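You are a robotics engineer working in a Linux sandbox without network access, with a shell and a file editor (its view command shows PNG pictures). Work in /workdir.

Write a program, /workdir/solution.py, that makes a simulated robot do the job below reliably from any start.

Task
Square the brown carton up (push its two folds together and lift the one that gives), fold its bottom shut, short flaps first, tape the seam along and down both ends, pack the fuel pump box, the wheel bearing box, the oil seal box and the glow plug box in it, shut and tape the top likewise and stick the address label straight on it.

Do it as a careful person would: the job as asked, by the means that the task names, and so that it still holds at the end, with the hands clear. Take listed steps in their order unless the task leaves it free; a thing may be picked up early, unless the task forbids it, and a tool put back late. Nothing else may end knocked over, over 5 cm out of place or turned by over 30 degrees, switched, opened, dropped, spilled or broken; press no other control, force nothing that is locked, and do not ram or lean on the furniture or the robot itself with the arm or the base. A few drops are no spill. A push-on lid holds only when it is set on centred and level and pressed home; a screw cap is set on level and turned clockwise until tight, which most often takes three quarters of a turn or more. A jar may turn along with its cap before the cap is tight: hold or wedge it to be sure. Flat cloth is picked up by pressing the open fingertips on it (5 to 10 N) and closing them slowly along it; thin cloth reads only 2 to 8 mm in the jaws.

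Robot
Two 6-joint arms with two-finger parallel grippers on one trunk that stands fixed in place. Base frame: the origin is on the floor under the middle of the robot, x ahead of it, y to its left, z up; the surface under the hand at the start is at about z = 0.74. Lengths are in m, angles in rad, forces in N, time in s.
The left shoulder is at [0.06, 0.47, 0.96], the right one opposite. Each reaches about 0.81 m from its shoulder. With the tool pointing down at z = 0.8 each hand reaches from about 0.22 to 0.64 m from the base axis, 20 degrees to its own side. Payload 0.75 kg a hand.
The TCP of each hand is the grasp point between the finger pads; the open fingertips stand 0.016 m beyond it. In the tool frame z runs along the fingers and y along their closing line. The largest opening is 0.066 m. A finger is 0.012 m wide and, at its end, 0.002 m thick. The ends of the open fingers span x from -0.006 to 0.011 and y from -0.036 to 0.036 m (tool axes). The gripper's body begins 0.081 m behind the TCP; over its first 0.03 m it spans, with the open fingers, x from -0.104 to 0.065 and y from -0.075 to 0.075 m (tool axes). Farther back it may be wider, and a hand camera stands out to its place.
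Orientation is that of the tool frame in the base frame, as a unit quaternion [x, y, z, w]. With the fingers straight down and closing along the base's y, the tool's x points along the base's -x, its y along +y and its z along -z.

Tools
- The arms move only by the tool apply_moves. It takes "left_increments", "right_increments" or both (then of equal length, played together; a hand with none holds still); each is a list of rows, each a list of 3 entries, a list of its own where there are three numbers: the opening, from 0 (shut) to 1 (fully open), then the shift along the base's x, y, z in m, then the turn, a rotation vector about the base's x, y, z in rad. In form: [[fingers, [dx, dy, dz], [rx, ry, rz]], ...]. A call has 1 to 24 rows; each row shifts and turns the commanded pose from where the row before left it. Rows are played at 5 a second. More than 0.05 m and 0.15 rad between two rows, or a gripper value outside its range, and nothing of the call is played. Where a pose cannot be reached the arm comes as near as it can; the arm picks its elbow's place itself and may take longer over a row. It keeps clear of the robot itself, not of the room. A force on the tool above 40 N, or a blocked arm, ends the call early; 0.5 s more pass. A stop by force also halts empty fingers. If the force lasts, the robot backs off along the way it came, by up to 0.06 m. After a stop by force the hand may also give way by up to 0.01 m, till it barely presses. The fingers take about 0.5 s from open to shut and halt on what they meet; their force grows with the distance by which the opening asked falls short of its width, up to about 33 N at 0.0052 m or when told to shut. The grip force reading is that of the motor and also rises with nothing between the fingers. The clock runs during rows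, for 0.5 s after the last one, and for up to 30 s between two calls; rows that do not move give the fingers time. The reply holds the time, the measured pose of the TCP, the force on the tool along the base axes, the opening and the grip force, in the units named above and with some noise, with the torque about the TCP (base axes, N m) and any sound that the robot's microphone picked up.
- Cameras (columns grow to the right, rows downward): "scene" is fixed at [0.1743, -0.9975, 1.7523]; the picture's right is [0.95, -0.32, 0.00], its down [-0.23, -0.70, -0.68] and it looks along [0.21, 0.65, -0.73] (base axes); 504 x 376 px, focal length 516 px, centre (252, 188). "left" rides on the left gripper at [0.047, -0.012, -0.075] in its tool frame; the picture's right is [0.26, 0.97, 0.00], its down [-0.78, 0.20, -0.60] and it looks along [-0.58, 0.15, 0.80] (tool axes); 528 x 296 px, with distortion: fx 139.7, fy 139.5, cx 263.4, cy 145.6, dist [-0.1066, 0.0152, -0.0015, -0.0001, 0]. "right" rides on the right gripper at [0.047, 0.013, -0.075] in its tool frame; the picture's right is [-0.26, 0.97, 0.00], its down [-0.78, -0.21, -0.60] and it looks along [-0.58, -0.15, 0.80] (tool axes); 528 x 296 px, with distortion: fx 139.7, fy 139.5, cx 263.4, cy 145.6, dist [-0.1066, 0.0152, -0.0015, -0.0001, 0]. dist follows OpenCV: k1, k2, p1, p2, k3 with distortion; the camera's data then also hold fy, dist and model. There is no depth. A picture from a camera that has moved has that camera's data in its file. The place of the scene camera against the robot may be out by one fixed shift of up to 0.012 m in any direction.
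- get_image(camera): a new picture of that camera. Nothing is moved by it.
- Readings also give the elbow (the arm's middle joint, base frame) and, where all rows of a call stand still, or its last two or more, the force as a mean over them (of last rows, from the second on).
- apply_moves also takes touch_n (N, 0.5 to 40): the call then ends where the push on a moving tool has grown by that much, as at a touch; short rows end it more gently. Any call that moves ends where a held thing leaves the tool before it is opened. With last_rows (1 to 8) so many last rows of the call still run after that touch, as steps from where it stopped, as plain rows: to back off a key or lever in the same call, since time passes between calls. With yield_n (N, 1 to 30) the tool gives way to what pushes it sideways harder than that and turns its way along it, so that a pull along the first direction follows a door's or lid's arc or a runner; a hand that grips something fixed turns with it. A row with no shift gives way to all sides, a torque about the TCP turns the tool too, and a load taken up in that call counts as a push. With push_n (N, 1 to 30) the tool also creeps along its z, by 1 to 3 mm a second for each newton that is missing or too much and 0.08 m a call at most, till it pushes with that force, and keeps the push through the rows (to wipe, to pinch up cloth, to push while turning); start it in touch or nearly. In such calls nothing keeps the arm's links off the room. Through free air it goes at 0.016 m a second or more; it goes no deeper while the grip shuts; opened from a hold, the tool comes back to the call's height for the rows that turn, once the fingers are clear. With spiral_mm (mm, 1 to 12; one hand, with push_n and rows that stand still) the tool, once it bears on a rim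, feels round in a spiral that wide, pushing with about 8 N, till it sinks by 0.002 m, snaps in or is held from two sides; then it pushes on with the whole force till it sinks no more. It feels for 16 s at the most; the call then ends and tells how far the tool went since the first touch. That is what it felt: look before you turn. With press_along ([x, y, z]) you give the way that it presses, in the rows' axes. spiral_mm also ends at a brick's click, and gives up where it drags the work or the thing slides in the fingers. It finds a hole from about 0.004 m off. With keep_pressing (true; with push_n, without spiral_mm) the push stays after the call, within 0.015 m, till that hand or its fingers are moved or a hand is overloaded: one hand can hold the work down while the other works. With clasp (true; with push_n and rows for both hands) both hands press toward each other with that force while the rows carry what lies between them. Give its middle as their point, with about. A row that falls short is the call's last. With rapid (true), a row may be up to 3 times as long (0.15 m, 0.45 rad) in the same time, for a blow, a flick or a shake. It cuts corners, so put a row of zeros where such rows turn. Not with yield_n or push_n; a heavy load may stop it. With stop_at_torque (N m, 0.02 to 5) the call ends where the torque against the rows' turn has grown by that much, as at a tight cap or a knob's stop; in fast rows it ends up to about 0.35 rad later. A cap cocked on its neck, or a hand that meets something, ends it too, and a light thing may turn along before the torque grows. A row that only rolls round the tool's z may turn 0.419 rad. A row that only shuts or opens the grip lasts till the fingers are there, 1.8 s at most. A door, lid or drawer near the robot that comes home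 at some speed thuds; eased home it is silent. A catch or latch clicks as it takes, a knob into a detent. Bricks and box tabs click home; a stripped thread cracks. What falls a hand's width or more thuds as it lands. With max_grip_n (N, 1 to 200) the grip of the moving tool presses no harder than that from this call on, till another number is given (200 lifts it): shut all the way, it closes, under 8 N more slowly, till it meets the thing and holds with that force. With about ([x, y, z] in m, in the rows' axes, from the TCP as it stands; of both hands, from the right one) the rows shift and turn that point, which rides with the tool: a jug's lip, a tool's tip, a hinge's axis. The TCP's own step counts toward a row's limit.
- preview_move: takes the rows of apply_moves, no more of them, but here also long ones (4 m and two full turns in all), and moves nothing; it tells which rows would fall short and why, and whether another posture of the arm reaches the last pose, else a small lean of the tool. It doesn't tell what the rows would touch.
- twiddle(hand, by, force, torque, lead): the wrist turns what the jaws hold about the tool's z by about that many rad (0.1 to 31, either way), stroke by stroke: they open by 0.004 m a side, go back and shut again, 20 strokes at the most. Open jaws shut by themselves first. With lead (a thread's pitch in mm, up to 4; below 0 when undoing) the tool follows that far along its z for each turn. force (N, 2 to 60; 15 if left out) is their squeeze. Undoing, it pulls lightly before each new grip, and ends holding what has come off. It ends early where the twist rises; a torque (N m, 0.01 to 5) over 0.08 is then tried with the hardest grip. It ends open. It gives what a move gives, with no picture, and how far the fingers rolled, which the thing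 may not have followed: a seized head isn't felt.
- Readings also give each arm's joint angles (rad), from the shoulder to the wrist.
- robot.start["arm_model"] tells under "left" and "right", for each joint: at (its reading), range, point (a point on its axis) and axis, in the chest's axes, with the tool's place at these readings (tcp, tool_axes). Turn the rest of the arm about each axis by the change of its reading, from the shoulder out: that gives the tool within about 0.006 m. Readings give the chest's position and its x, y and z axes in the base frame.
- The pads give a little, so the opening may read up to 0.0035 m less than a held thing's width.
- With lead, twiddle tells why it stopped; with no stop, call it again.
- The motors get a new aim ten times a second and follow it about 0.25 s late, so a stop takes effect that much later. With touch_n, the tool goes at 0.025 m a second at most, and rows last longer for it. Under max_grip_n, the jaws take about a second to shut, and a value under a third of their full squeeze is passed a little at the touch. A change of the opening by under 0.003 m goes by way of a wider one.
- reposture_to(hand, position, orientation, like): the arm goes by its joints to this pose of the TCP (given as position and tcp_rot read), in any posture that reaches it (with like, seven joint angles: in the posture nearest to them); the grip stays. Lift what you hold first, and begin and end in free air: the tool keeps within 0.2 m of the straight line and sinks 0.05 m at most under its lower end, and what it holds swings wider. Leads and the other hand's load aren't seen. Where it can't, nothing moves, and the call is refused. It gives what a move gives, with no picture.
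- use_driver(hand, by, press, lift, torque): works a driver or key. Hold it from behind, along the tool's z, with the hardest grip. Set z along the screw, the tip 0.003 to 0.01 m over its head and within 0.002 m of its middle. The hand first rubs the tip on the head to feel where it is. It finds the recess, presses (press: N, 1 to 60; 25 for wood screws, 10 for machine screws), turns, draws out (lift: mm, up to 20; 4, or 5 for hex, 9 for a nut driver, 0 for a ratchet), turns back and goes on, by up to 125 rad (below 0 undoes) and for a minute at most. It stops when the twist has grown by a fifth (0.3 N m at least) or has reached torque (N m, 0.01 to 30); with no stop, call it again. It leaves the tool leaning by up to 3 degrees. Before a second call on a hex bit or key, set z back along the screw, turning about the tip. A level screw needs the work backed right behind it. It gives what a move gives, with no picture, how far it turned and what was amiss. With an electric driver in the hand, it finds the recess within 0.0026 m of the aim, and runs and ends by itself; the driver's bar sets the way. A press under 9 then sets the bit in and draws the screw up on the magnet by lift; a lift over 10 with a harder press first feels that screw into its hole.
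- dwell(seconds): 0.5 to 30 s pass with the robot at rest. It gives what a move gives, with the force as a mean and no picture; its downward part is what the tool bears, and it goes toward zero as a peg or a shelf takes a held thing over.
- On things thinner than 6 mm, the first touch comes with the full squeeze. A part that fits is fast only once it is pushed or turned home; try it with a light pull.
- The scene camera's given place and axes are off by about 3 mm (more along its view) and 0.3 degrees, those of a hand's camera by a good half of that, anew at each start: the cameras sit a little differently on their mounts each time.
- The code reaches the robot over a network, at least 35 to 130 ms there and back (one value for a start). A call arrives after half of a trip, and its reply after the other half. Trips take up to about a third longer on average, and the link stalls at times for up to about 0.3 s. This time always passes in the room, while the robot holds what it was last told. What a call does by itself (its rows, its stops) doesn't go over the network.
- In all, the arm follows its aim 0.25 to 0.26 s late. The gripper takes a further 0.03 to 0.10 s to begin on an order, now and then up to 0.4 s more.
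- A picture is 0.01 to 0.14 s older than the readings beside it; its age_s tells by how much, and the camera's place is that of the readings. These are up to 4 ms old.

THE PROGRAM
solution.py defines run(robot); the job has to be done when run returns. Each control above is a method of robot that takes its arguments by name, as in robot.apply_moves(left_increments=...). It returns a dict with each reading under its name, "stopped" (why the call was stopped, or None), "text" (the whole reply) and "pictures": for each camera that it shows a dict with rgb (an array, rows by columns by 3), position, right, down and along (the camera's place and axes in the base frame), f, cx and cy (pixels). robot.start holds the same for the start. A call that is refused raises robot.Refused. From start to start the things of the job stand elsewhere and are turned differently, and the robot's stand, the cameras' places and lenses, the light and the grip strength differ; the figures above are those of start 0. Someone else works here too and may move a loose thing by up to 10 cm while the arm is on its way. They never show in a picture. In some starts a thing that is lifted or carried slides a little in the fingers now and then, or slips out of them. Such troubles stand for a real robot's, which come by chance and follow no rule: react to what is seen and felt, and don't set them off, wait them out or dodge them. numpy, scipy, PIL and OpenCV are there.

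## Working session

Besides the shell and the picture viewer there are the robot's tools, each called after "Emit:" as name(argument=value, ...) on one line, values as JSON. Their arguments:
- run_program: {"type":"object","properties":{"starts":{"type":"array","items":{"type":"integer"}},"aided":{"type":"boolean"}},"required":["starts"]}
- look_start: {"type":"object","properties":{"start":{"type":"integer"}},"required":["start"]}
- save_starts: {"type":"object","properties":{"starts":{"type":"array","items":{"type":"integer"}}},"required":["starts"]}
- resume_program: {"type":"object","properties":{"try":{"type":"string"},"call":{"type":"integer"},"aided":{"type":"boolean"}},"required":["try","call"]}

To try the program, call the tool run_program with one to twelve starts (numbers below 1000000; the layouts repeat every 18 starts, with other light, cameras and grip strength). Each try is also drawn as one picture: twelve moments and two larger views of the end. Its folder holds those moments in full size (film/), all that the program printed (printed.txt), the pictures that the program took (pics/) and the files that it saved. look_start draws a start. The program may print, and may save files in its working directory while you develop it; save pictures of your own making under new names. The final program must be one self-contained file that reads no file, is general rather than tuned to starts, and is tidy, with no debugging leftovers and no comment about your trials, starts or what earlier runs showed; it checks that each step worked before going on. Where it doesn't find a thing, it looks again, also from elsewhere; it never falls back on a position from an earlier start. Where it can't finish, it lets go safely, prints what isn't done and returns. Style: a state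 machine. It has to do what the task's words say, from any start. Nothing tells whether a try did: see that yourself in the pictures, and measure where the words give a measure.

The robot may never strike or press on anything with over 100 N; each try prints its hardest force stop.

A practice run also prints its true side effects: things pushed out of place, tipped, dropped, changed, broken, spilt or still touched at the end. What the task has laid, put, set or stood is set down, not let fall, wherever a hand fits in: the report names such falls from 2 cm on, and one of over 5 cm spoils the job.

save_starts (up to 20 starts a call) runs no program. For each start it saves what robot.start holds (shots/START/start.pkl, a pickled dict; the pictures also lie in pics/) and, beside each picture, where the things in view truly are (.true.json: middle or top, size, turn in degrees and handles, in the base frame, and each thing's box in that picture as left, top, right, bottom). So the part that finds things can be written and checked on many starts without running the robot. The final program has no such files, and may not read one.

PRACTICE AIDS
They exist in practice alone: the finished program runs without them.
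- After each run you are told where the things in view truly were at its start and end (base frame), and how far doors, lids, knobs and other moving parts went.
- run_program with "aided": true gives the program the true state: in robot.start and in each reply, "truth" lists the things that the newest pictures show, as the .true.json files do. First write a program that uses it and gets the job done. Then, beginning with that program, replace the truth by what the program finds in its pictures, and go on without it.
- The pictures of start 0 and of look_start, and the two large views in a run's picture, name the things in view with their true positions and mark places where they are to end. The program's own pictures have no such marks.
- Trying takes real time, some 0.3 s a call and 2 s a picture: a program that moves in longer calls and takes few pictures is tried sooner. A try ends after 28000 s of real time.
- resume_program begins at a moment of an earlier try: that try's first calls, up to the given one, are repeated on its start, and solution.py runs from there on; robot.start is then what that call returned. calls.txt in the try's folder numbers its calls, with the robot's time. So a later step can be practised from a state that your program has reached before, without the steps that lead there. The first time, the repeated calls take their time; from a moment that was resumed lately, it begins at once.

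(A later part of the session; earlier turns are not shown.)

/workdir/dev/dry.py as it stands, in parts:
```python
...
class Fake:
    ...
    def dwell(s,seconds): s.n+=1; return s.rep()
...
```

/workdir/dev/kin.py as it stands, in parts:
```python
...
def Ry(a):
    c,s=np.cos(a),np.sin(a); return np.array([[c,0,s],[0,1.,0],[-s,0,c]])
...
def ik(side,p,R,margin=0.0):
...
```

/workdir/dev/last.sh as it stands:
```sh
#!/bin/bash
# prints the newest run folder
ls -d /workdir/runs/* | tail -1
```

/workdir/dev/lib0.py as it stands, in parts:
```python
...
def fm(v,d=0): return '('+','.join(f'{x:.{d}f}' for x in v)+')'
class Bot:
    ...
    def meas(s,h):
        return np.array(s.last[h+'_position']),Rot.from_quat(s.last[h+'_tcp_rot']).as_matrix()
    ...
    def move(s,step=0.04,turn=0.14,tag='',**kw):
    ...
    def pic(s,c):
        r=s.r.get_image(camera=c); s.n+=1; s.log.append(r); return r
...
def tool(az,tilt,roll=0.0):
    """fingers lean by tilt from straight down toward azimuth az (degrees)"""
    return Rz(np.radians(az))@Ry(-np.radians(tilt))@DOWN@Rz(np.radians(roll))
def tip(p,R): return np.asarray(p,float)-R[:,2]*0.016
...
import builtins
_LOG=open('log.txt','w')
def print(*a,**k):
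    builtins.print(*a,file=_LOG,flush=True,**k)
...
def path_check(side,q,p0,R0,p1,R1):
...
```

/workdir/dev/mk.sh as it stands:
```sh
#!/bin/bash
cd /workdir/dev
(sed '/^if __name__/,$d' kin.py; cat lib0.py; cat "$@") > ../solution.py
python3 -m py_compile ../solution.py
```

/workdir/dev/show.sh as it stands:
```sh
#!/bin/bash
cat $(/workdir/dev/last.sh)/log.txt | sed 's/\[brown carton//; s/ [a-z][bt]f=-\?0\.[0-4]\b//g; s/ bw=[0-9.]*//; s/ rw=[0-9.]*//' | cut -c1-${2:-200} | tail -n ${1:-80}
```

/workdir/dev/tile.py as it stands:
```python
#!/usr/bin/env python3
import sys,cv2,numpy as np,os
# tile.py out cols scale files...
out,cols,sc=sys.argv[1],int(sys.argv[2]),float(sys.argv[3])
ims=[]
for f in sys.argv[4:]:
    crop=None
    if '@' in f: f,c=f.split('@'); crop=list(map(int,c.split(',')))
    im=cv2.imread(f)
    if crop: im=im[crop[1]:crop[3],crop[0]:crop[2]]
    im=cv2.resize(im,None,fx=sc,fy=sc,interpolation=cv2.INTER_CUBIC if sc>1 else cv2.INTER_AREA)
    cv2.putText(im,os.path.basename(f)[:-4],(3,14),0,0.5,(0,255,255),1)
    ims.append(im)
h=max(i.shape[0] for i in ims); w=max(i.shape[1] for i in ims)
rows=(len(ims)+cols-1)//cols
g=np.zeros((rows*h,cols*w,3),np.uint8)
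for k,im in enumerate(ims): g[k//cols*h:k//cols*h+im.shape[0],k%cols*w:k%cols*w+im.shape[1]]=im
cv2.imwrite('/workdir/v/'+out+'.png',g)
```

```bash
cd /workdir; dev/show.sh 80 260; python dev/tile.py out 3 1 $(ls $(dev/last.sh)/pics/*.png | tail -n 7)
```

```text
 #1 l J at (416,-36,854) err (1,5,-8) q (0.94,0.67,1.42,0.17,0.38,-0.24) want (0.94,0.66,1.41,0.18,0.38,-0.25)
 #2 r J at (421,-565,871) err (-2,2,-9) q (-0.26,0.24,1.92,-0.00,1.01,-0.43) want (-0.26,0.21,1.92,0.00,1.01,-0.44)
 #3 l at (416,-40,771) err (2,2,9) rot (-1,-0,1) F (-4,5,15) w 66.0 
 #3 r at (421,-565,798) err (-2,2,-2) rot (0,0,0) F (0,0,1) w 66.0 
settle right 3 (0.4,-0.2,-5.3)
   GUN above {'name': 'red tape gun', 'centre': [0.464, -0.543, 0.769], 'yaw': 10.0, 'tilt': 0, 'foot_top_z': [0.74, 0.798], 'handles': [[0.375, -0.576, 0.769]]}
 #8 r at (425,-568,759) err (-4,3,-3) rot (0,1,0) F (-1,1,1) w 66.0 
 #9 r at (425,-568,758) err (-4,3,-4) rot (0,1,-0) F (-1,0,1) w 22.0 
   GUN gripped {'name': 'red tape gun', 'centre': [0.464, -0.543, 0.769], 'yaw': 11.0, 'tilt': 0, 'foot_top_z': [0.74, 0.798], 'handles': [[0.375, -0.578, 0.769]]}
33.5
 #11 r at (422,-569,942) err (-6,3,-20) rot (1,3,0) F (1,0,-7) w 20.8 
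   GUN lifted {'name': 'red tape gun', 'centre': [0.462, -0.539, 0.929], 'yaw': 16.0, 'tilt': 28, 'foot_top_z': [0.827, 1.03], 'handles': [[0.388, -0.578, 0.974]]}
   GUN lifted {'name': 'red tape gun', 'centre': [0.462, -0.539, 0.929], 'yaw': 16.0, 'tilt': 28, 'foot_top_z': [0.827, 1.031], 'handles': [[0.388, -0.578, 0.974]]}
[0.42, 0.31, -5.76] [-0.14, 0.24, -0.03]
```

View /workdir/v/out.png

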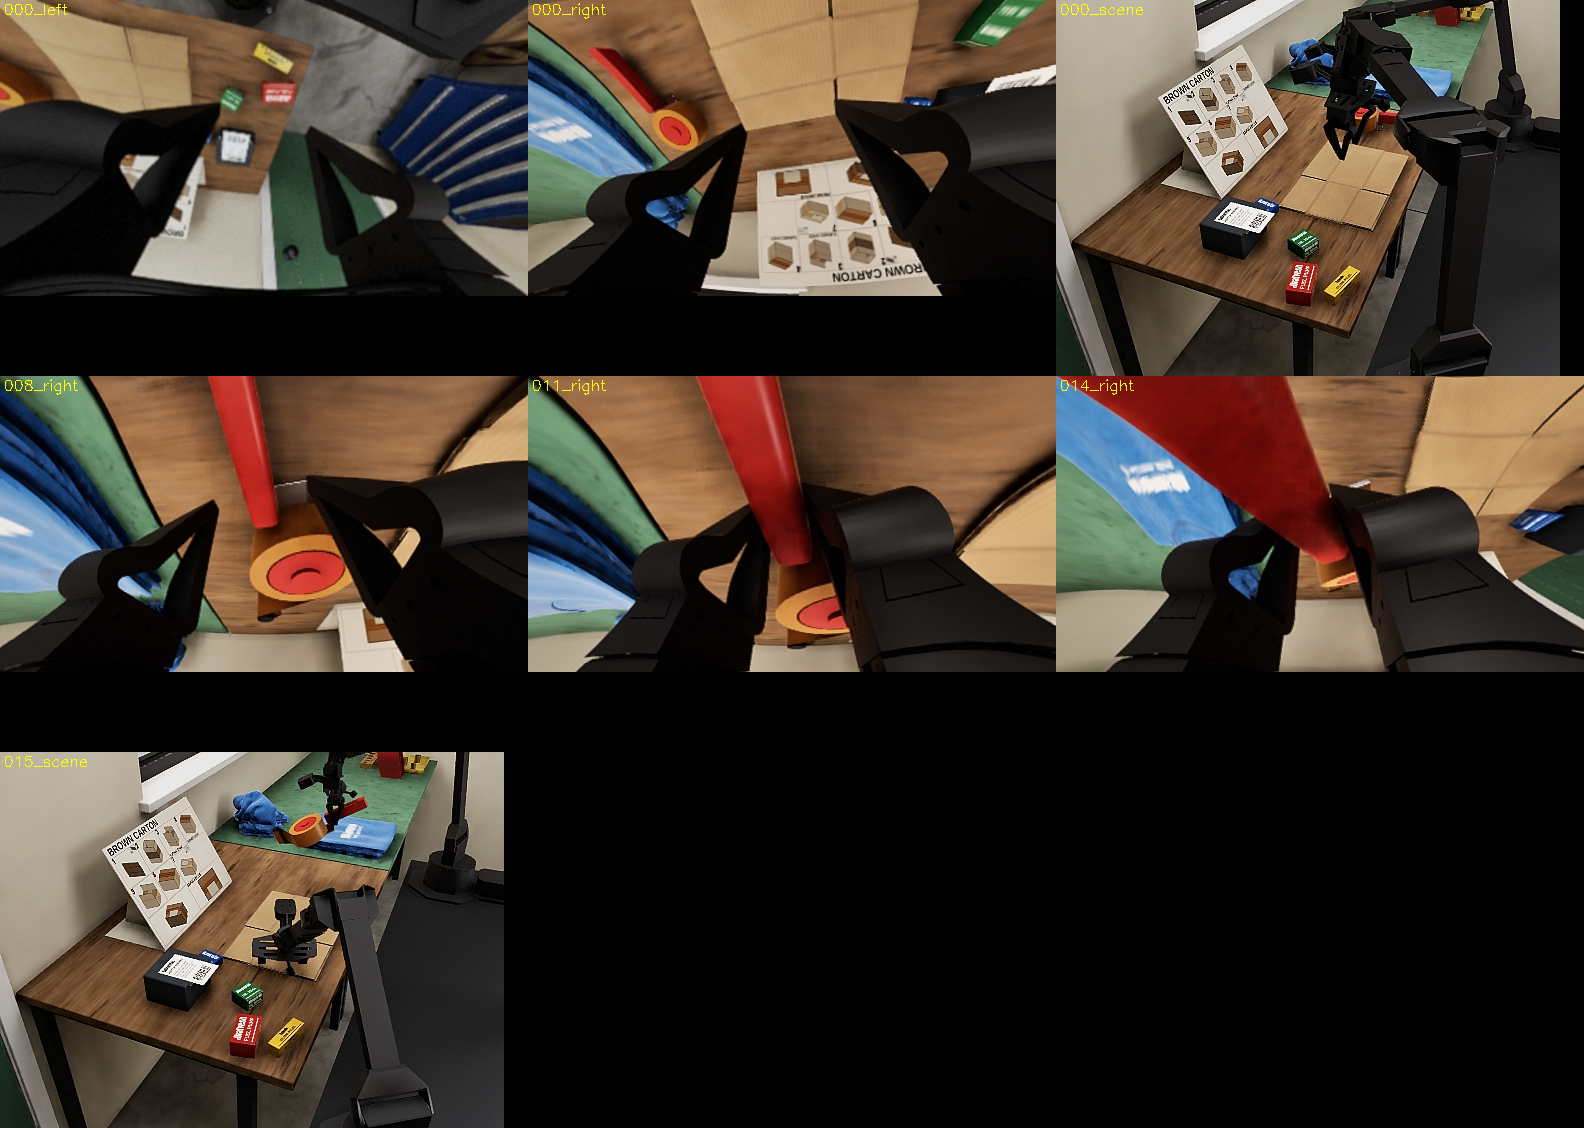

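```bash
cd /workdir/dev; cat $(./last.sh)/calls.txt | tail -n 4 | cut -c1-150; cat > e6.py <<'E'
def gun(b,tag,cam='scene'):
    r=b.pic(cam)
    for t in r.get('truth',[]):
        if 'tape' in t['name']: print('   GUN',tag,{k:v for k,v in t.items() if k not in('box','size','name')}); g=t
        if t['name']=='brown carton': print('   C',t['centre'],t['yaw'])
def run(robot):
    b=Bot(robot); b.grip['right']=0.0
    b.cmd['right']=[np.array([0.428,-0.572,0.962]),tool(10,0)]; b.cmd['left']=[tip([0.42,-0.05,0.75],tool(-60,40)),tool(-60,40)]
    RL=tool(-60,45,0)
    b.move(left=(tip([0.43,-0.06,0.80],RL),RL),right=([0.45,-0.5,1.05],))
    b.move(left=(tip([0.43,-0.09,0.80],RL),),right=([0.48,-0.35,1.05],tool(90,0)),turn=0.1)
    b.move(left=(tip([0.43,-0.09,0.735],RL),),right=([0.48,-0.18,1.02],tool(90,65)),turn=0.07); gun(b,'up'); b.pic('left'); b.pic('right')
    r=robot.dwell(seconds=2); b.n+=1; print(r['right_mean force'],r['right_torque'])
E
./mk.sh e6.py; python dry.py 1
```

```text
11 13.4 s apply_moves
12 13.5 s get_image
13 13.6 s get_image
14 16.1 s dwell
   PATH left jump at 1/2 (0.94,0.82,1.43,0.44,0.17,-0.51)
   PATH right jump at 1/5 (-0.23,0.11,1.71,0.00,1.33,-0.41)
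   PATH left jump at 1/2 (0.95,0.81,1.36,0.35,0.20,-0.41)
   PATH right jump at 1/17 (-0.05,0.11,1.47,0.00,1.57,-0.31)
   PATH left jump at 1/3 (0.97,0.89,1.28,0.29,0.19,-0.34)
   PATH right jump at 1/14 (0.27,0.26,1.26,0.08,1.59,-1.30)
call 2 right FALLS SHORT [ 0.481 -0.145  1.057] None
call 3 right FALLS SHORT [ 0.481 -0.135  1.055] None
calls 7
```

Emit:
resume_program(try="017_start1", call=15, aided=true)

```text
refused: call: 1 to 14 in that try
```

```bash
cd /workdir; dev/show.sh 80 260; python dev/tile.py out 3 1 $(ls $(dev/last.sh)/pics/*.png | tail -n 3)
```

```text
 #1 l J at (416,-36,854) err (1,5,-8) q (0.94,0.67,1.42,0.17,0.38,-0.24) want (0.94,0.66,1.41,0.18,0.38,-0.25)
 #2 r J at (421,-565,871) err (-2,2,-9) q (-0.26,0.24,1.92,-0.00,1.01,-0.43) want (-0.26,0.21,1.92,0.00,1.01,-0.44)
 #3 l at (416,-40,771) err (2,2,9) rot (-1,-0,1) F (-4,5,15) w 66.0 
 #3 r at (421,-565,798) err (-2,2,-2) rot (0,0,0) F (0,0,1) w 66.0 
settle right 3 (0.4,-0.2,-5.3)
   GUN above {'name': 'red tape gun', 'centre': [0.464, -0.543, 0.769], 'yaw': 10.0, 'tilt': 0, 'foot_top_z': [0.74, 0.798], 'handles': [[0.375, -0.576, 0.769]]}
 #8 r at (425,-568,759) err (-4,3,-3) rot (0,1,0) F (-1,1,1) w 66.0 
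 #9 r at (425,-568,758) err (-4,3,-4) rot (0,1,-0) F (-1,0,1) w 22.0 
   GUN gripped {'name': 'red tape gun', 'centre': [0.464, -0.543, 0.769], 'yaw': 11.0, 'tilt': 0, 'foot_top_z': [0.74, 0.798], 'handles': [[0.375, -0.578, 0.769]]}
33.5
 #11 r at (422,-569,942) err (-6,3,-20) rot (1,3,0) F (1,0,-7) w 20.8 
   GUN lifted {'name': 'red tape gun', 'centre': [0.462, -0.539, 0.929], 'yaw': 16.0, 'tilt': 28, 'foot_top_z': [0.827, 1.03], 'handles': [[0.388, -0.578, 0.974]]}
   GUN lifted {'name': 'red tape gun', 'centre': [0.462, -0.539, 0.929], 'yaw': 16.0, 'tilt': 28, 'foot_top_z': [0.827, 1.031], 'handles': [[0.388, -0.578, 0.974]]}
[0.42, 0.31, -5.76] [-0.14, 0.24, -0.03]
```

View /workdir/v/out.png

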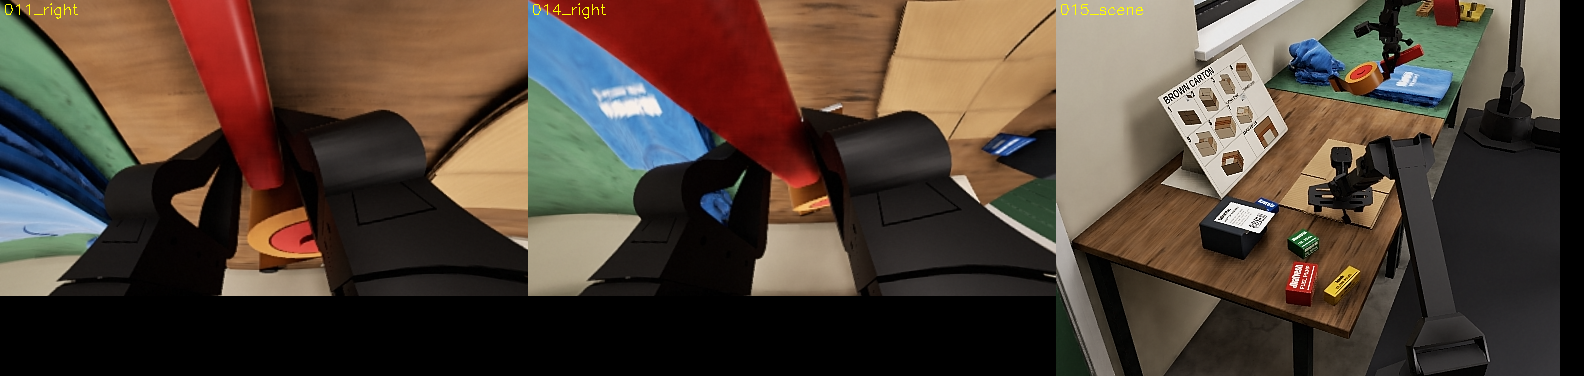

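Emit:
resume_program(try="017_start1", call=14, aided=true)

```text
start 1: the program ran to its end; ended at 27 s after 7 calls; force stops 0; side effects: sp carton left is still touched; sp gun is still touched; picture: runs/018_start1/film.png
truly, at the start (base frame, m): brown carton middle [0.425, -0.127, 0.742], turned -90.0 degrees; fuel pump box middle [0.378, 0.225, 0.76], turned -78.0 degrees; brown carton inside top [0.38, -0.127, 0.818], turned -90.0 degrees; wheel bearing box middle [0.574, 0.017, 0.752], turned 171.0 degrees; oil seal box middle [0.428, 0.103, 0.756], turned -112.0 degrees; glow plug box middle [0.301, 0.192, 0.754], turned -104.0 degrees; address label middle [0.56, 0.133, 0.815], turned -90.0 degrees; brown carton back wall middle [0.425, -0.277, 0.751], turned to 178.0 degrees (shut 90.0, open 0.0); brown carton back top flap middle [0.514, -0.277, 0.751], turned to 0.0 degrees (shut 90.0, open 0.0); brown carton back bottom flap middle [0.336, -0.277, 0.751], turned to 0.0 degrees (shut 90.0, open 0.0); brown carton front top flap middle [0.514, -0.127, 0.742], turned to 0.0 degrees (shut 90.0, open 0.0); brown carton left wall middle [0.425, -0.092, 0.748], turned to 2.0 degrees (shut 90.0, open 0.0); brown carton left top flap middle [0.51, -0.092, 0.748], turned to 0.0 degrees (shut 90.0, open 0.0); brown carton front bottom flap middle [0.336, -0.127, 0.742], turned to 0.0 degrees (shut 90.0, open 0.0); brown carton left bottom flap middle [0.34, -0.092, 0.748], turned to 0.0 degrees (shut 90.0, open 0.0); red tape gun middle [0.464, -0.543, 0.769], turned 10.0 degrees
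truly, at the end (base frame, m): brown carton middle [0.436, -0.146, 0.742], turned -90.0 degrees; fuel pump box middle [0.378, 0.225, 0.76], turned -78.0 degrees; brown carton inside top [0.392, -0.146, 0.818], turned -90.0 degrees; wheel bearing box middle [0.574, 0.017, 0.752], turned 171.0 degrees; oil seal box middle [0.428, 0.103, 0.756], turned -112.0 degrees; glow plug box middle [0.301, 0.192, 0.754], turned -104.0 degrees; address label middle [0.56, 0.133, 0.815], turned -90.0 degrees; brown carton left wall middle [0.436, -0.111, 0.748], turned to 2.0 degrees (shut 90.0, open 0.0); red tape gun middle [0.456, -0.152, 1.038], turned 96.0 degrees; brown carton left bottom flap middle [0.351, -0.111, 0.748], turned to 0.2 degrees (shut 90.0, open 0.0); brown carton front bottom flap middle [0.347, -0.146, 0.742], turned to 0.1 degrees (shut 90.0, open 0.0); brown carton left top flap middle [0.521, -0.111, 0.748], turned to 0.0 degrees (shut 90.0, open 0.0); brown carton front top flap middle [0.525, -0.146, 0.742], turned to -0.0 degrees (shut 90.0, open 0.0); brown carton back wall middle [0.436, -0.296, 0.751], turned to 178.0 degrees (shut 90.0, open 0.0); brown carton back bottom flap middle [0.348, -0.296, 0.751], turned to 0.0 degrees (shut 90.0, open 0.0); brown carton back top flap middle [0.525, -0.296, 0.751], turned to 0.0 degrees (shut 90.0, open 0.0)
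truly, parts that move: brown carton back wall turns from 90 (shut) to 0 (open) degrees: 178 at the start, 178 to 178 on the way, 178 at the end; brown carton back top flap turns from 90 (shut) to 0 (open) degrees: 0 at the start, 0 to 0 on the way, 0 at the end; brown carton back bottom flap turns from 90 (shut) to 0 (open) degrees: 0 at the start, 0 to 0 on the way, 0 at the end; brown carton front top flap turns from 90 (shut) to 0 (open) degrees: 0 at the start, 0 to 0 on the way, -0 at the end; brown carton left wall turns from 90 (shut) to 0 (open) degrees: 2 at the start, 2 to 2 on the way, 2 at the end; brown carton left top flap turns from 90 (shut) to 0 (open) degrees: 0 at the start, 0 to 0 on the way, 0 at the end; brown carton front bottom flap turns from 90 (shut) to 0 (open) degrees: 0 at the start, 0 to 0.1 on the way, 0.1 at the end; brown carton left bottom flap turns from 90 (shut) to 0 (open) degrees: 0 at the start, 0 to 0.2 on the way, 0.2 at the end
```

```bash
cd /workdir; dev/show.sh 80 260; python dev/tile.py out 3 1 $(ls $(dev/last.sh)/pics/*.png | tail -n 3)
```

```text
 #1 l at (419,-44,785) err (-6,6,-27) rot (2,2,0) F (1,-3,-2) w 66.0 
 #1 r at (447,-500,1033) err (-3,-0,-17) rot (0,3,0) F (-0,-0,-5) w 20.8 
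 #2 l at (424,-70,799) err (0,10,-12) rot (1,1,0) F (-2,3,1) w 66.0 
 #2 r at (478,-353,1037) err (-3,-3,-13) rot (-1,2,-1) F (-4,-1,-6) w 20.8 
 #3 l at (434,-88,772) err (10,-7,25) rot (-3,-1,1) F (-2,1,17) w 65.6 
 #3 r at (480,-184,1006) err (0,-5,-14) rot (-2,0,0) F (0,0,-3) w 20.8 
   C [0.436, -0.146, 0.742] -90.0
   GUN up {'centre': [0.456, -0.152, 1.038], 'yaw': 96.0, 'tilt': 37, 'foot_top_z': [0.917, 1.16], 'handles': [[0.481, -0.228, 0.987]]}
[-0.25, -0.45, -2.86] [-0.22, -0.12, -0.02]
```

View /workdir/v/out.png

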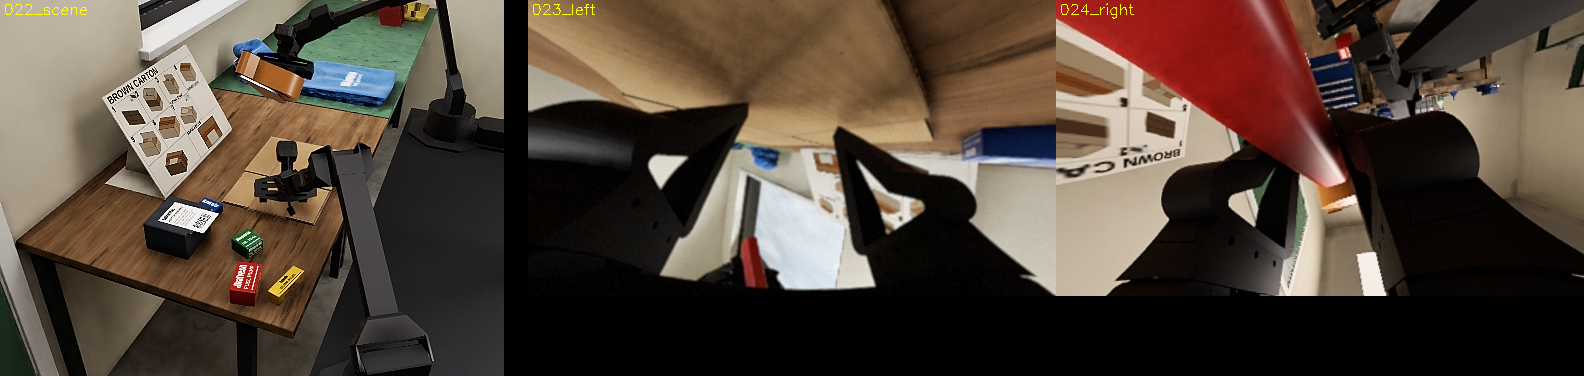

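```bash
cd /workdir/dev; python - <<'E'
s=open('e6.py').read()
s=s.replace("tool(90,0)),turn=0.1","tool(-90,0)),turn=0.1").replace("tool(90,65)","tool(90,62,180)").replace("[0.48,-0.18,1.02]","[0.50,-0.20,1.02]")
open('e6.py','w').write(s)
import sys
from kin import *
exec(open('lib0.py').read().replace("_LOG=open('log.txt','w')","_LOG=sys.stdout"))
for az in (90,60,45,20,0):
  for p in ([0.53,-0.17,1.05],[0.42,-0.17,1.05],[0.3,-0.17,1.05]):
    print(az,p,[fm(q,2) for q in ik('right',np.array(p),tool(az,62,180))])
q=ik('right',np.array([0.48,-0.35,1.05]),tool(-90,0)); print(q)
print(path_check('right',q[0],np.array([0.48,-0.35,1.05]),tool(-90,0),np.array([0.5,-0.2,1.02]),tool(90,62,180)))
E
./mk.sh e6.py
```

```text
90 [0.53, -0.17, 1.05] ['(0.26,0.48,1.28,1.11,1.26,1.52)', '(0.26,0.48,1.28,-2.03,-1.26,-1.62)']
90 [0.42, -0.17, 1.05] ['(0.33,0.13,1.80,1.19,1.12,1.38)', '(0.33,0.13,1.80,-1.96,-1.12,-1.76)']
90 [0.3, -0.17, 1.05] ['(0.47,-0.21,2.20,1.25,0.98,1.37)', '(0.47,-0.21,2.20,-1.90,-0.98,-1.77)']
60 [0.53, -0.17, 1.05] ['(0.37,0.22,1.67,1.18,0.64,1.68)', '(0.37,0.22,1.67,-1.96,-0.64,-1.46)']
60 [0.42, -0.17, 1.05] ['(0.50,-0.09,2.07,1.30,0.50,1.60)', '(0.50,-0.09,2.07,-1.84,-0.50,-1.54)']
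60 [0.3, -0.17, 1.05] ['(0.77,-0.41,2.38,1.15,0.27,1.87)', '(0.77,-0.41,2.38,-1.99,-0.27,-1.27)']
45 [0.53, -0.17, 1.05] ['(0.47,0.15,1.77,1.07,0.32,1.95)', '(0.47,0.15,1.77,-2.08,-0.32,-1.20)']
45 [0.42, -0.17, 1.05] ['(0.64,-0.14,2.12,1.04,0.15,2.04)', '(0.64,-0.14,2.12,-2.10,-0.15,-1.10)']
45 [0.3, -0.17, 1.05] ['(0.99,-0.42,2.38,-1.04,0.21,-2.01)', '(0.99,-0.42,2.38,2.10,-0.21,1.13)']
20 [0.53, -0.17, 1.05] ['(0.67,0.15,1.77,-1.07,0.32,-1.94)', '(0.67,0.15,1.77,2.07,-0.32,1.20)']
20 [0.42, -0.17, 1.05] ['(0.89,-0.09,2.07,-1.30,0.49,-1.60)', '(0.89,-0.09,2.07,1.84,-0.49,1.54)']
20 [0.3, -0.17, 1.05] ['(1.27,-0.27,2.26,-1.28,0.83,-1.44)', '(1.27,-0.27,2.26,1.87,-0.83,1.70)']
0 [0.53, -0.17, 1.05] ['(0.80,0.26,1.62,-1.18,0.75,-1.64)', '(0.80,0.26,1.62,1.96,-0.75,1.51)']
0 [0.42, -0.17, 1.05] ['(1.02,0.05,1.91,-1.24,0.92,-1.44)', '(1.02,0.05,1.91,1.90,-0.92,1.70)']
0 [0.3, -0.17, 1.05] ['(1.36,-0.09,2.08,-1.18,1.21,-1.28)', '(1.36,-0.09,2.08,1.96,-1.21,1.86)']
[array([0.27829966, 0.26787554, 1.24762466, 0.        , 1.62609246,
       1.84909599])]
None
```

Emit:
resume_program(try="017_start1", call=14, aided=true)

```text
start 1: the program ran to its end; ended at 28 s after 7 calls; force stops 0; side effects: sp carton left is still touched; sp gun is still touched; picture: runs/019_start1/film.png
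truly, at the start (base frame, m): brown carton middle [0.425, -0.127, 0.742], turned -90.0 degrees; fuel pump box middle [0.378, 0.225, 0.76], turned -78.0 degrees; brown carton inside top [0.38, -0.127, 0.818], turned -90.0 degrees; wheel bearing box middle [0.574, 0.017, 0.752], turned 171.0 degrees; oil seal box middle [0.428, 0.103, 0.756], turned -112.0 degrees; glow plug box middle [0.301, 0.192, 0.754], turned -104.0 degrees; address label middle [0.56, 0.133, 0.815], turned -90.0 degrees; brown carton back wall middle [0.425, -0.277, 0.751], turned to 178.0 degrees (shut 90.0, open 0.0); brown carton back top flap middle [0.514, -0.277, 0.751], turned to 0.0 degrees (shut 90.0, open 0.0); brown carton back bottom flap middle [0.336, -0.277, 0.751], turned to 0.0 degrees (shut 90.0, open 0.0); brown carton front top flap middle [0.514, -0.127, 0.742], turned to 0.0 degrees (shut 90.0, open 0.0); brown carton left wall middle [0.425, -0.092, 0.748], turned to 2.0 degrees (shut 90.0, open 0.0); brown carton left top flap middle [0.51, -0.092, 0.748], turned to 0.0 degrees (shut 90.0, open 0.0); brown carton front bottom flap middle [0.336, -0.127, 0.742], turned to 0.0 degrees (shut 90.0, open 0.0); brown carton left bottom flap middle [0.34, -0.092, 0.748], turned to 0.0 degrees (shut 90.0, open 0.0); red tape gun middle [0.464, -0.543, 0.769], turned 10.0 degrees
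truly, at the end (base frame, m): brown carton middle [0.436, -0.146, 0.742], turned -90.0 degrees; fuel pump box middle [0.378, 0.225, 0.76], turned -78.0 degrees; brown carton inside top [0.391, -0.146, 0.818], turned -90.0 degrees; wheel bearing box middle [0.574, 0.017, 0.752], turned 171.0 degrees; oil seal box middle [0.428, 0.103, 0.756], turned -112.0 degrees; glow plug box middle [0.301, 0.192, 0.754], turned -104.0 degrees; address label middle [0.56, 0.133, 0.815], turned -90.0 degrees; brown carton left wall middle [0.436, -0.11, 0.748], turned to 2.0 degrees (shut 90.0, open 0.0); brown carton left bottom flap middle [0.351, -0.111, 0.748], turned to 0.2 degrees (shut 90.0, open 0.0); red tape gun middle [0.523, -0.216, 0.958], turned -52.0 degrees; brown carton front bottom flap middle [0.347, -0.146, 0.742], turned to 0.1 degrees (shut 90.0, open 0.0); brown carton left top flap middle [0.521, -0.11, 0.748], turned to 0.0 degrees (shut 90.0, open 0.0); brown carton front top flap middle [0.525, -0.145, 0.742], turned to -0.0 degrees (shut 90.0, open 0.0); brown carton back wall middle [0.436, -0.295, 0.751], turned to 178.0 degrees (shut 90.0, open 0.0); brown carton back bottom flap middle [0.348, -0.296, 0.751], turned to 0.0 degrees (shut 90.0, open 0.0); brown carton back top flap middle [0.525, -0.295, 0.751], turned to 0.0 degrees (shut 90.0, open 0.0)
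truly, parts that move: brown carton back wall turns from 90 (shut) to 0 (open) degrees: 178 at the start, 178 to 178 on the way, 178 at the end; brown carton back top flap turns from 90 (shut) to 0 (open) degrees: 0 at the start, 0 to 0 on the way, 0 at the end; brown carton back bottom flap turns from 90 (shut) to 0 (open) degrees: 0 at the start, 0 to 0 on the way, 0 at the end; brown carton front top flap turns from 90 (shut) to 0 (open) degrees: 0 at the start, 0 to 0 on the way, -0 at the end; brown carton left wall turns from 90 (shut) to 0 (open) degrees: 2 at the start, 2 to 2 on the way, 2 at the end; brown carton left top flap turns from 90 (shut) to 0 (open) degrees: 0 at the start, 0 to 0 on the way, 0 at the end; brown carton front bottom flap turns from 90 (shut) to 0 (open) degrees: 0 at the start, 0 to 0.1 on the way, 0.1 at the end; brown carton left bottom flap turns from 90 (shut) to 0 (open) degrees: 0 at the start, 0 to 0.2 on the way, 0.2 at the end
```

```bash
cd /workdir; dev/show.sh 80 260; python dev/tile.py out 3 1 $(ls $(dev/last.sh)/pics/*.png | tail -n 3); tail -n 2 $(dev/last.sh)/calls.txt
```

```text
 #1 l at (419,-44,785) err (-6,6,-27) rot (2,2,0) F (1,-3,-2) w 66.0 
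 #1 r at (447,-500,1033) err (-3,-0,-17) rot (0,3,0) F (-0,-0,-5) w 20.8 
 #2 l at (424,-73,799) err (-1,8,-13) rot (1,1,0) F (-2,4,1) w 66.0 
 #2 r at (479,-354,1038) err (-1,-4,-12) rot (-0,2,-0) F (-3,-1,-6) w 20.8 
 #3 l at (433,-88,772) err (9,-8,25) rot (-3,-1,1) F (-2,1,17) w 65.6 
 #3 r at (502,-205,1007) err (2,-5,-13) rot (-1,2,-0) F (0,0,-2) w 20.8 
   C [0.436, -0.146, 0.742] -90.0
   GUN up {'centre': [0.523, -0.217, 0.959], 'yaw': -51.0, 'tilt': 85, 'foot_top_z': [0.801, 1.118], 'handles': [[0.5, -0.212, 1.051]]}
[-0.3, -0.55, -2.83] [0.07, 0.14, 0.03]
20 25.3 s get_image
21 27.9 s dwell
```

View /workdir/v/out.png

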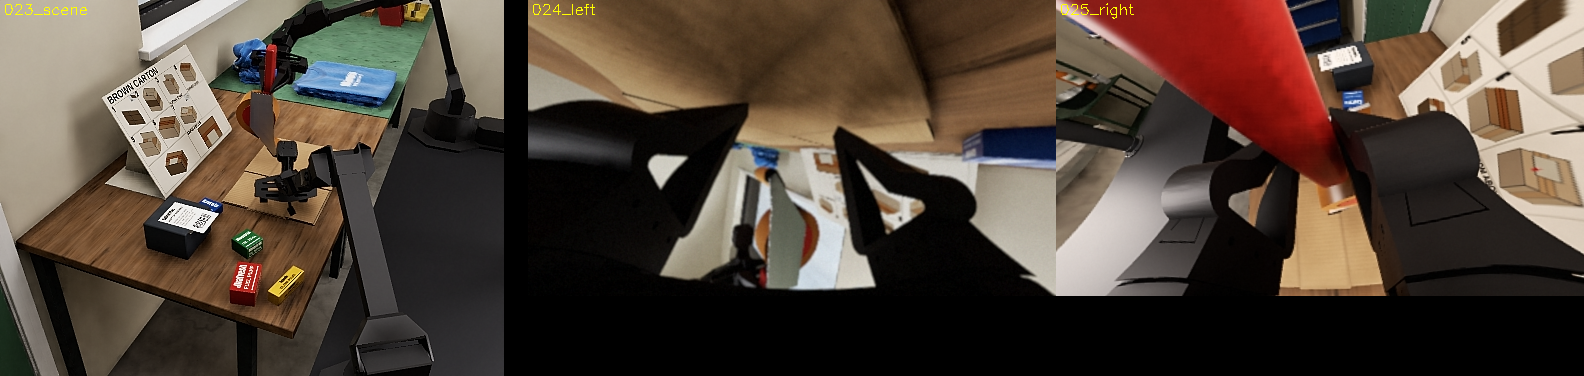

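```bash
cd /workdir/dev; cat > e7.py <<'E'
def gun(b,tag,cam='scene'):
    r=b.pic(cam)
    for t in r.get('truth',[]):
        if 'tape' in t['name']: print('   GUN',tag,t['name'],{k:v for k,v in t.items() if k not in('box','size','name')}); g=t
        if t['name']=='brown carton': print('   C',t['centre'],t['yaw'])
def run(robot):
    b=Bot(robot); b.grip['right']=0.0
    RL=tool(-60,45,0); RG=tool(90,62,180)
    b.cmd['right']=[np.array([0.50,-0.20,1.02]),RG]; b.cmd['left']=[tip([0.43,-0.09,0.735],RL),RL]
    def d(v,**k):
        b.move(right=(b.cmd['right'][0]+v,),**k); print('      T',fm(b.last['right_torque'],2))
    d([0.03,0.03,-0.04]); gun(b,'low')
    for i in range(4): d([0,0,-0.008])
    gun(b,'down'); b.pic('left')
    for i in range(6):
        d([-0.025,0,0],step=0.008)
        if i%2: gun(b,'drag'); b.pic('left')
    d([-0.01,0,0.05],step=0.008); gun(b,'lift'); b.pic('left')
E
./mk.sh e7.py
```

```text
(no output)
```

Emit:
resume_program(try="019_start1", call=21, aided=true)

```text
start 1: the program ran to its end; ended at 43 s after 23 calls; force stops 0; side effects: sp carton left is still touched; sp gun is still touched; picture: runs/020_start1/film.png
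truly, at the start (base frame, m): brown carton middle [0.425, -0.127, 0.742], turned -90.0 degrees; fuel pump box middle [0.378, 0.225, 0.76], turned -78.0 degrees; brown carton inside top [0.38, -0.127, 0.818], turned -90.0 degrees; wheel bearing box middle [0.574, 0.017, 0.752], turned 171.0 degrees; oil seal box middle [0.428, 0.103, 0.756], turned -112.0 degrees; glow plug box middle [0.301, 0.192, 0.754], turned -104.0 degrees; address label middle [0.56, 0.133, 0.815], turned -90.0 degrees; brown carton back wall middle [0.425, -0.277, 0.751], turned to 178.0 degrees (shut 90.0, open 0.0); brown carton back top flap middle [0.514, -0.277, 0.751], turned to 0.0 degrees (shut 90.0, open 0.0); brown carton back bottom flap middle [0.336, -0.277, 0.751], turned to 0.0 degrees (shut 90.0, open 0.0); brown carton front top flap middle [0.514, -0.127, 0.742], turned to 0.0 degrees (shut 90.0, open 0.0); brown carton left wall middle [0.425, -0.092, 0.748], turned to 2.0 degrees (shut 90.0, open 0.0); brown carton left top flap middle [0.51, -0.092, 0.748], turned to 0.0 degrees (shut 90.0, open 0.0); brown carton front bottom flap middle [0.336, -0.127, 0.742], turned to 0.0 degrees (shut 90.0, open 0.0); brown carton left bottom flap middle [0.34, -0.092, 0.748], turned to 0.0 degrees (shut 90.0, open 0.0); red tape gun middle [0.464, -0.543, 0.769], turned 10.0 degrees
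truly, at the end (base frame, m): brown carton middle [0.436, -0.146, 0.742], turned -90.0 degrees; fuel pump box middle [0.378, 0.225, 0.76], turned -78.0 degrees; brown carton inside top [0.391, -0.146, 0.818], turned -90.0 degrees; wheel bearing box middle [0.574, 0.017, 0.752], turned 171.0 degrees; oil seal box middle [0.428, 0.103, 0.756], turned -112.0 degrees; glow plug box middle [0.301, 0.192, 0.754], turned -104.0 degrees; address label middle [0.56, 0.133, 0.815], turned -90.0 degrees; brown carton left wall middle [0.436, -0.11, 0.748], turned to 2.0 degrees (shut 90.0, open 0.0); red tape gun middle [0.386, -0.203, 0.938], turned -89.0 degrees; brown carton left bottom flap middle [0.351, -0.111, 0.748], turned to 0.2 degrees (shut 90.0, open 0.0); brown carton front bottom flap middle [0.347, -0.146, 0.742], turned to 0.1 degrees (shut 90.0, open 0.0); brown carton left top flap middle [0.521, -0.11, 0.748], turned to 0.2 degrees (shut 90.0, open 0.0); brown carton front top flap middle [0.525, -0.145, 0.742], turned to 0.0 degrees (shut 90.0, open 0.0); brown carton back wall middle [0.436, -0.295, 0.751], turned to 178.0 degrees (shut 90.0, open 0.0); brown carton back bottom flap middle [0.347, -0.296, 0.751], turned to 0.4 degrees (shut 90.0, open 0.0); brown carton back top flap middle [0.525, -0.295, 0.751], turned to 0.4 degrees (shut 90.0, open 0.0)
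truly, parts that move: brown carton back wall turns from 90 (shut) to 0 (open) degrees: 178 at the start, 178 to 178 on the way, 178 at the end; brown carton back top flap turns from 90 (shut) to 0 (open) degrees: 0 at the start, 0 to 0.5 on the way, 0.4 at the end; brown carton back bottom flap turns from 90 (shut) to 0 (open) degrees: 0 at the start, 0 to 0.4 on the way, 0.4 at the end; brown carton front top flap turns from 90 (shut) to 0 (open) degrees: 0 at the start, 0 to 0 on the way, 0 at the end; brown carton left wall turns from 90 (shut) to 0 (open) degrees: 2 at the start, 2 to 2 on the way, 2 at the end; brown carton left top flap turns from 90 (shut) to 0 (open) degrees: 0 at the start, 0 to 0.3 on the way, 0.2 at the end; brown carton front bottom flap turns from 90 (shut) to 0 (open) degrees: 0 at the start, 0 to 0.1 on the way, 0.1 at the end; brown carton left bottom flap turns from 90 (shut) to 0 (open) degrees: 0 at the start, 0 to 0.2 on the way, 0.2 at the end
```

```bash
cd /workdir; dev/show.sh 80 200; P=$(dev/last.sh)/pics; python dev/tile.py out 3 2.5 $(for f in $(ls $P/*scene.png | tail -n 3); do echo $f@180,60,390,240; done; for f in $(ls $P/*left.png | tail -n 3); do echo $f@150,80,360,260; done)
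```

```text
 #1 r at (527,-174,961) err (-3,-4,-19) rot (-1,3,0) F (-4,-1,-4) w 20.8 
      T (0.01,0.13,0.03)
   C [0.436, -0.146, 0.742] -90.0
   GUN low red tape gun {'centre': [0.547, -0.186, 0.913], 'yaw': -60.0, 'tilt': 85, 'foot_top_z': [0.756, 1.07], 'handles': [[0.525, -0.181, 1.006]]}
 #3 r at (530,-174,957) err (-1,-3,-15) rot (-1,2,0) F (-2,-1,-3) w 20.8 
      T (0.01,0.18,0.04)
 #4 r at (532,-172,956) err (1,-2,-8) rot (-1,1,-0) F (-0,-1,1) w 20.8 
      T (-0.01,0.22,0.01)
 #5 r at (532,-171,956) err (2,-1,0) rot (0,1,-0) F (1,-0,6) w 20.8 
      T (-0.16,0.40,0.03)
 #6 r at (534,-169,955) err (4,1,7) rot (1,1,-1) F (2,-0,10) w 20.8 
      T (-0.08,0.47,0.02)
   C [0.436, -0.146, 0.742] -90.0
   GUN down red tape gun {'centre': [0.553, -0.181, 0.908], 'yaw': -55.0, 'tilt': 85, 'foot_top_z': [0.75, 1.066], 'handles': [[0.531, -0.176, 1.0]]}
 #9 r at (512,-169,956) err (7,1,8) rot (2,-0,-1) F (5,2,11) w 20.8 
      T (0.13,0.04,0.02)
 #10 r at (488,-170,956) err (8,-0,8) rot (1,0,-1) F (3,1,12) w 20.8 
      T (-0.16,0.12,0.01)
   C [0.436, -0.146, 0.742] -90.0
   GUN drag red tape gun {'centre': [0.508, -0.184, 0.909], 'yaw': -50.0, 'tilt': 84, 'foot_top_z': [0.75, 1.069], 'handles': [[0.483, -0.176, 1.001]]}
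 #13 r at (458,-173,932) err (3,-3,-15) rot (-1,2,-0) F (4,0,-2) w 20.8 
      T (-0.21,0.13,0.07)
 #14 r at (433,-175,932) err (3,-5,-16) rot (-1,2,-0) F (4,1,-2) w 20.8 
      T (-0.03,0.07,0.09)
   C [0.436, -0.146, 0.742] -90.0
   GUN drag red tape gun {'centre': [0.45, -0.203, 0.894], 'yaw': -87.0, 'tilt': 62, 'foot_top_z': [0.743, 1.045], 'handles': [[0.431, -0.161, 0.977]]}
 #17 r at (407,-174,932) err (2,-4,-16) rot (-1,2,-0) F (4,1,-2) w 20.8 
      T (-0.01,0.07,0.13)
 #18 r at (381,-173,931) err (1,-3,-17) rot (-1,2,-0) F (4,0,-4) w 20.8 
      T (0.07,0.08,0.05)
   C [0.436, -0.146, 0.742] -90.0
   GUN drag red tape gun {'centre': [0.398, -0.202, 0.894], 'yaw': -88.0, 'tilt': 62, 'foot_top_z': [0.742, 1.045], 'handles': [[0.379, -0.16, 0.977]]}
 #21 r at (369,-174,976) err (-1,-4,-22) rot (-2,3,-0) F (1,-0,-6) w 20.8 
      T (0.21,0.07,-0.02)
   C [0.436, -0.146, 0.742] -90.0
   GUN lift red tape gun {'centre': [0.386, -0.203, 0.938], 'yaw': -89.0, 'tilt': 62, 'foot_top_z': [0.786, 1.089], 'handles': [[0.368, -0.161, 1.021]]}
```

View /workdir/v/out.png

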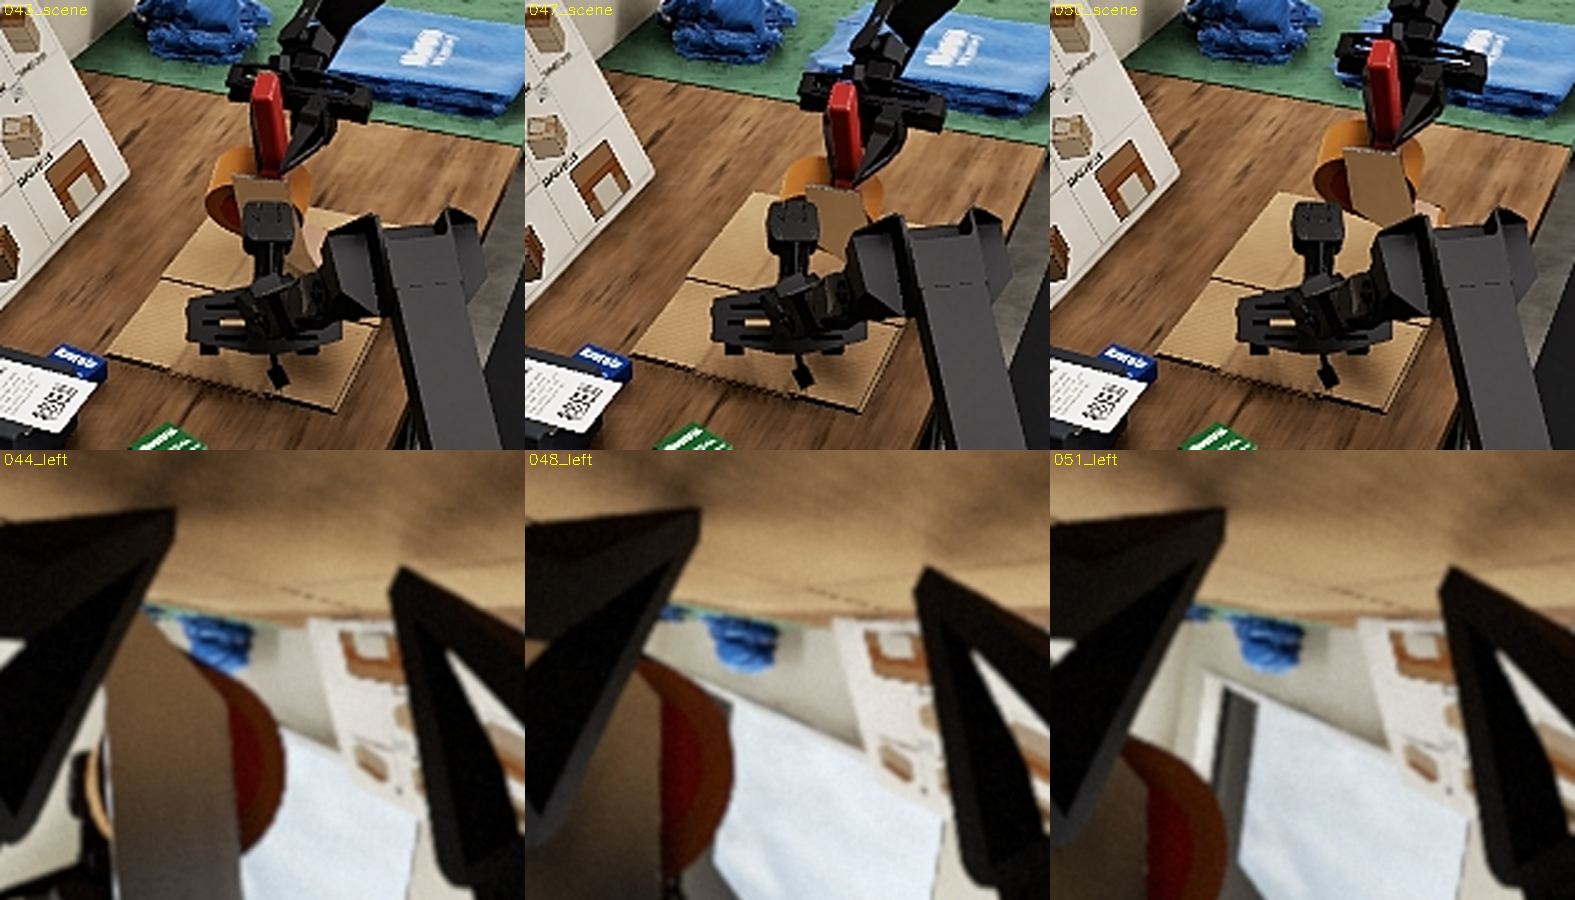

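```bash
cd /workdir; ls runs/020_start1/film; python - <<'E'
import cv2
im=cv2.imread('/workdir/runs/020_start1/film.png'); print(im.shape); cv2.imwrite('/workdir/v/out.png',im[600:])
E
```

```text
00_14s.png
01_21s.png
02_28s.png
03_28s.png
04_29s.png
05_32s.png
06_35s.png
07_38s.png
08_41s.png
09_41s.png
10_43s.png
11_43s.png
(1000, 1280, 3)
```

View /workdir/v/out.png

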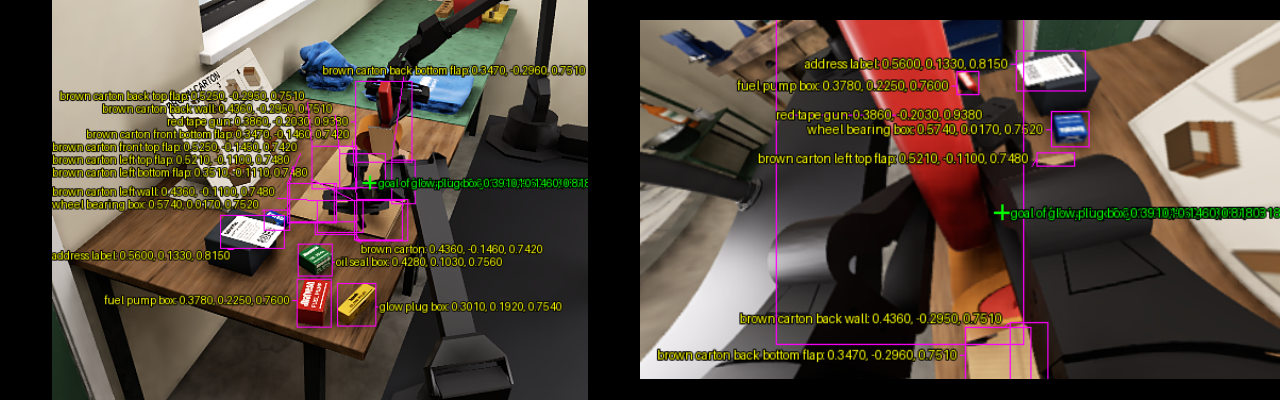

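```bash
cd /workdir/dev; cat > e7.py <<'E'
def gun(b,tag,cam='scene'):
    r=b.pic(cam)
    for t in r.get('truth',[]):
        if 'tape' in t['name']: print('   GUN',tag,t['name'],{k:v for k,v in t.items() if k not in('box','size','name')}); g=t
        if t['name']=='brown carton': print('   C',t['centre'],t['yaw'])
def run(robot):
    b=Bot(robot); b.grip['right']=0.0
    RL=tool(-60,45,0); RG=tool(90,62,180)
    b.cmd['right']=[np.array([0.50,-0.20,1.02]),RG]; b.cmd['left']=[tip([0.43,-0.09,0.735],RL),RL]
    off=RG.T@(np.array([0.481,-0.224,0.814])-[0.502,-0.205,1.007])
    def to(p,gam,**k):
        R=Ry(-np.radians(gam))@tool(90,66,180)
        b.move(right=(np.array(p)-R@off,R),**k); print('      roller',fm((b.meas('right')[0]+b.meas('right')[1]@off)*1000),'T',fm(b.last['right_torque'],2))
    b.move(left=(tip([0.43,-0.06,0.82],RL),)); b.move(left=(tip([0.43,-0.03,0.82],RL),)); b.move(left=(tip([0.43,-0.04,0.74],RL),))
    for gam,y in((0,-0.2),(-25,-0.21),(40,-0.22)):
        to([0.49,y,0.81],gam); gun(b,'low')
        to([0.49,y,0.77],gam,step=0.01); to([0.49,y,0.762],gam); gun(b,'down')
        to([0.45,y,0.762],gam,step=0.006); to([0.41,y,0.762],gam,step=0.006); gun(b,'drag')
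        to([0.41,y,0.82],gam,step=0.01); gun(b,'lift'); b.pic('left')
E
./mk.sh e7.py
```

```text
(no output)
```

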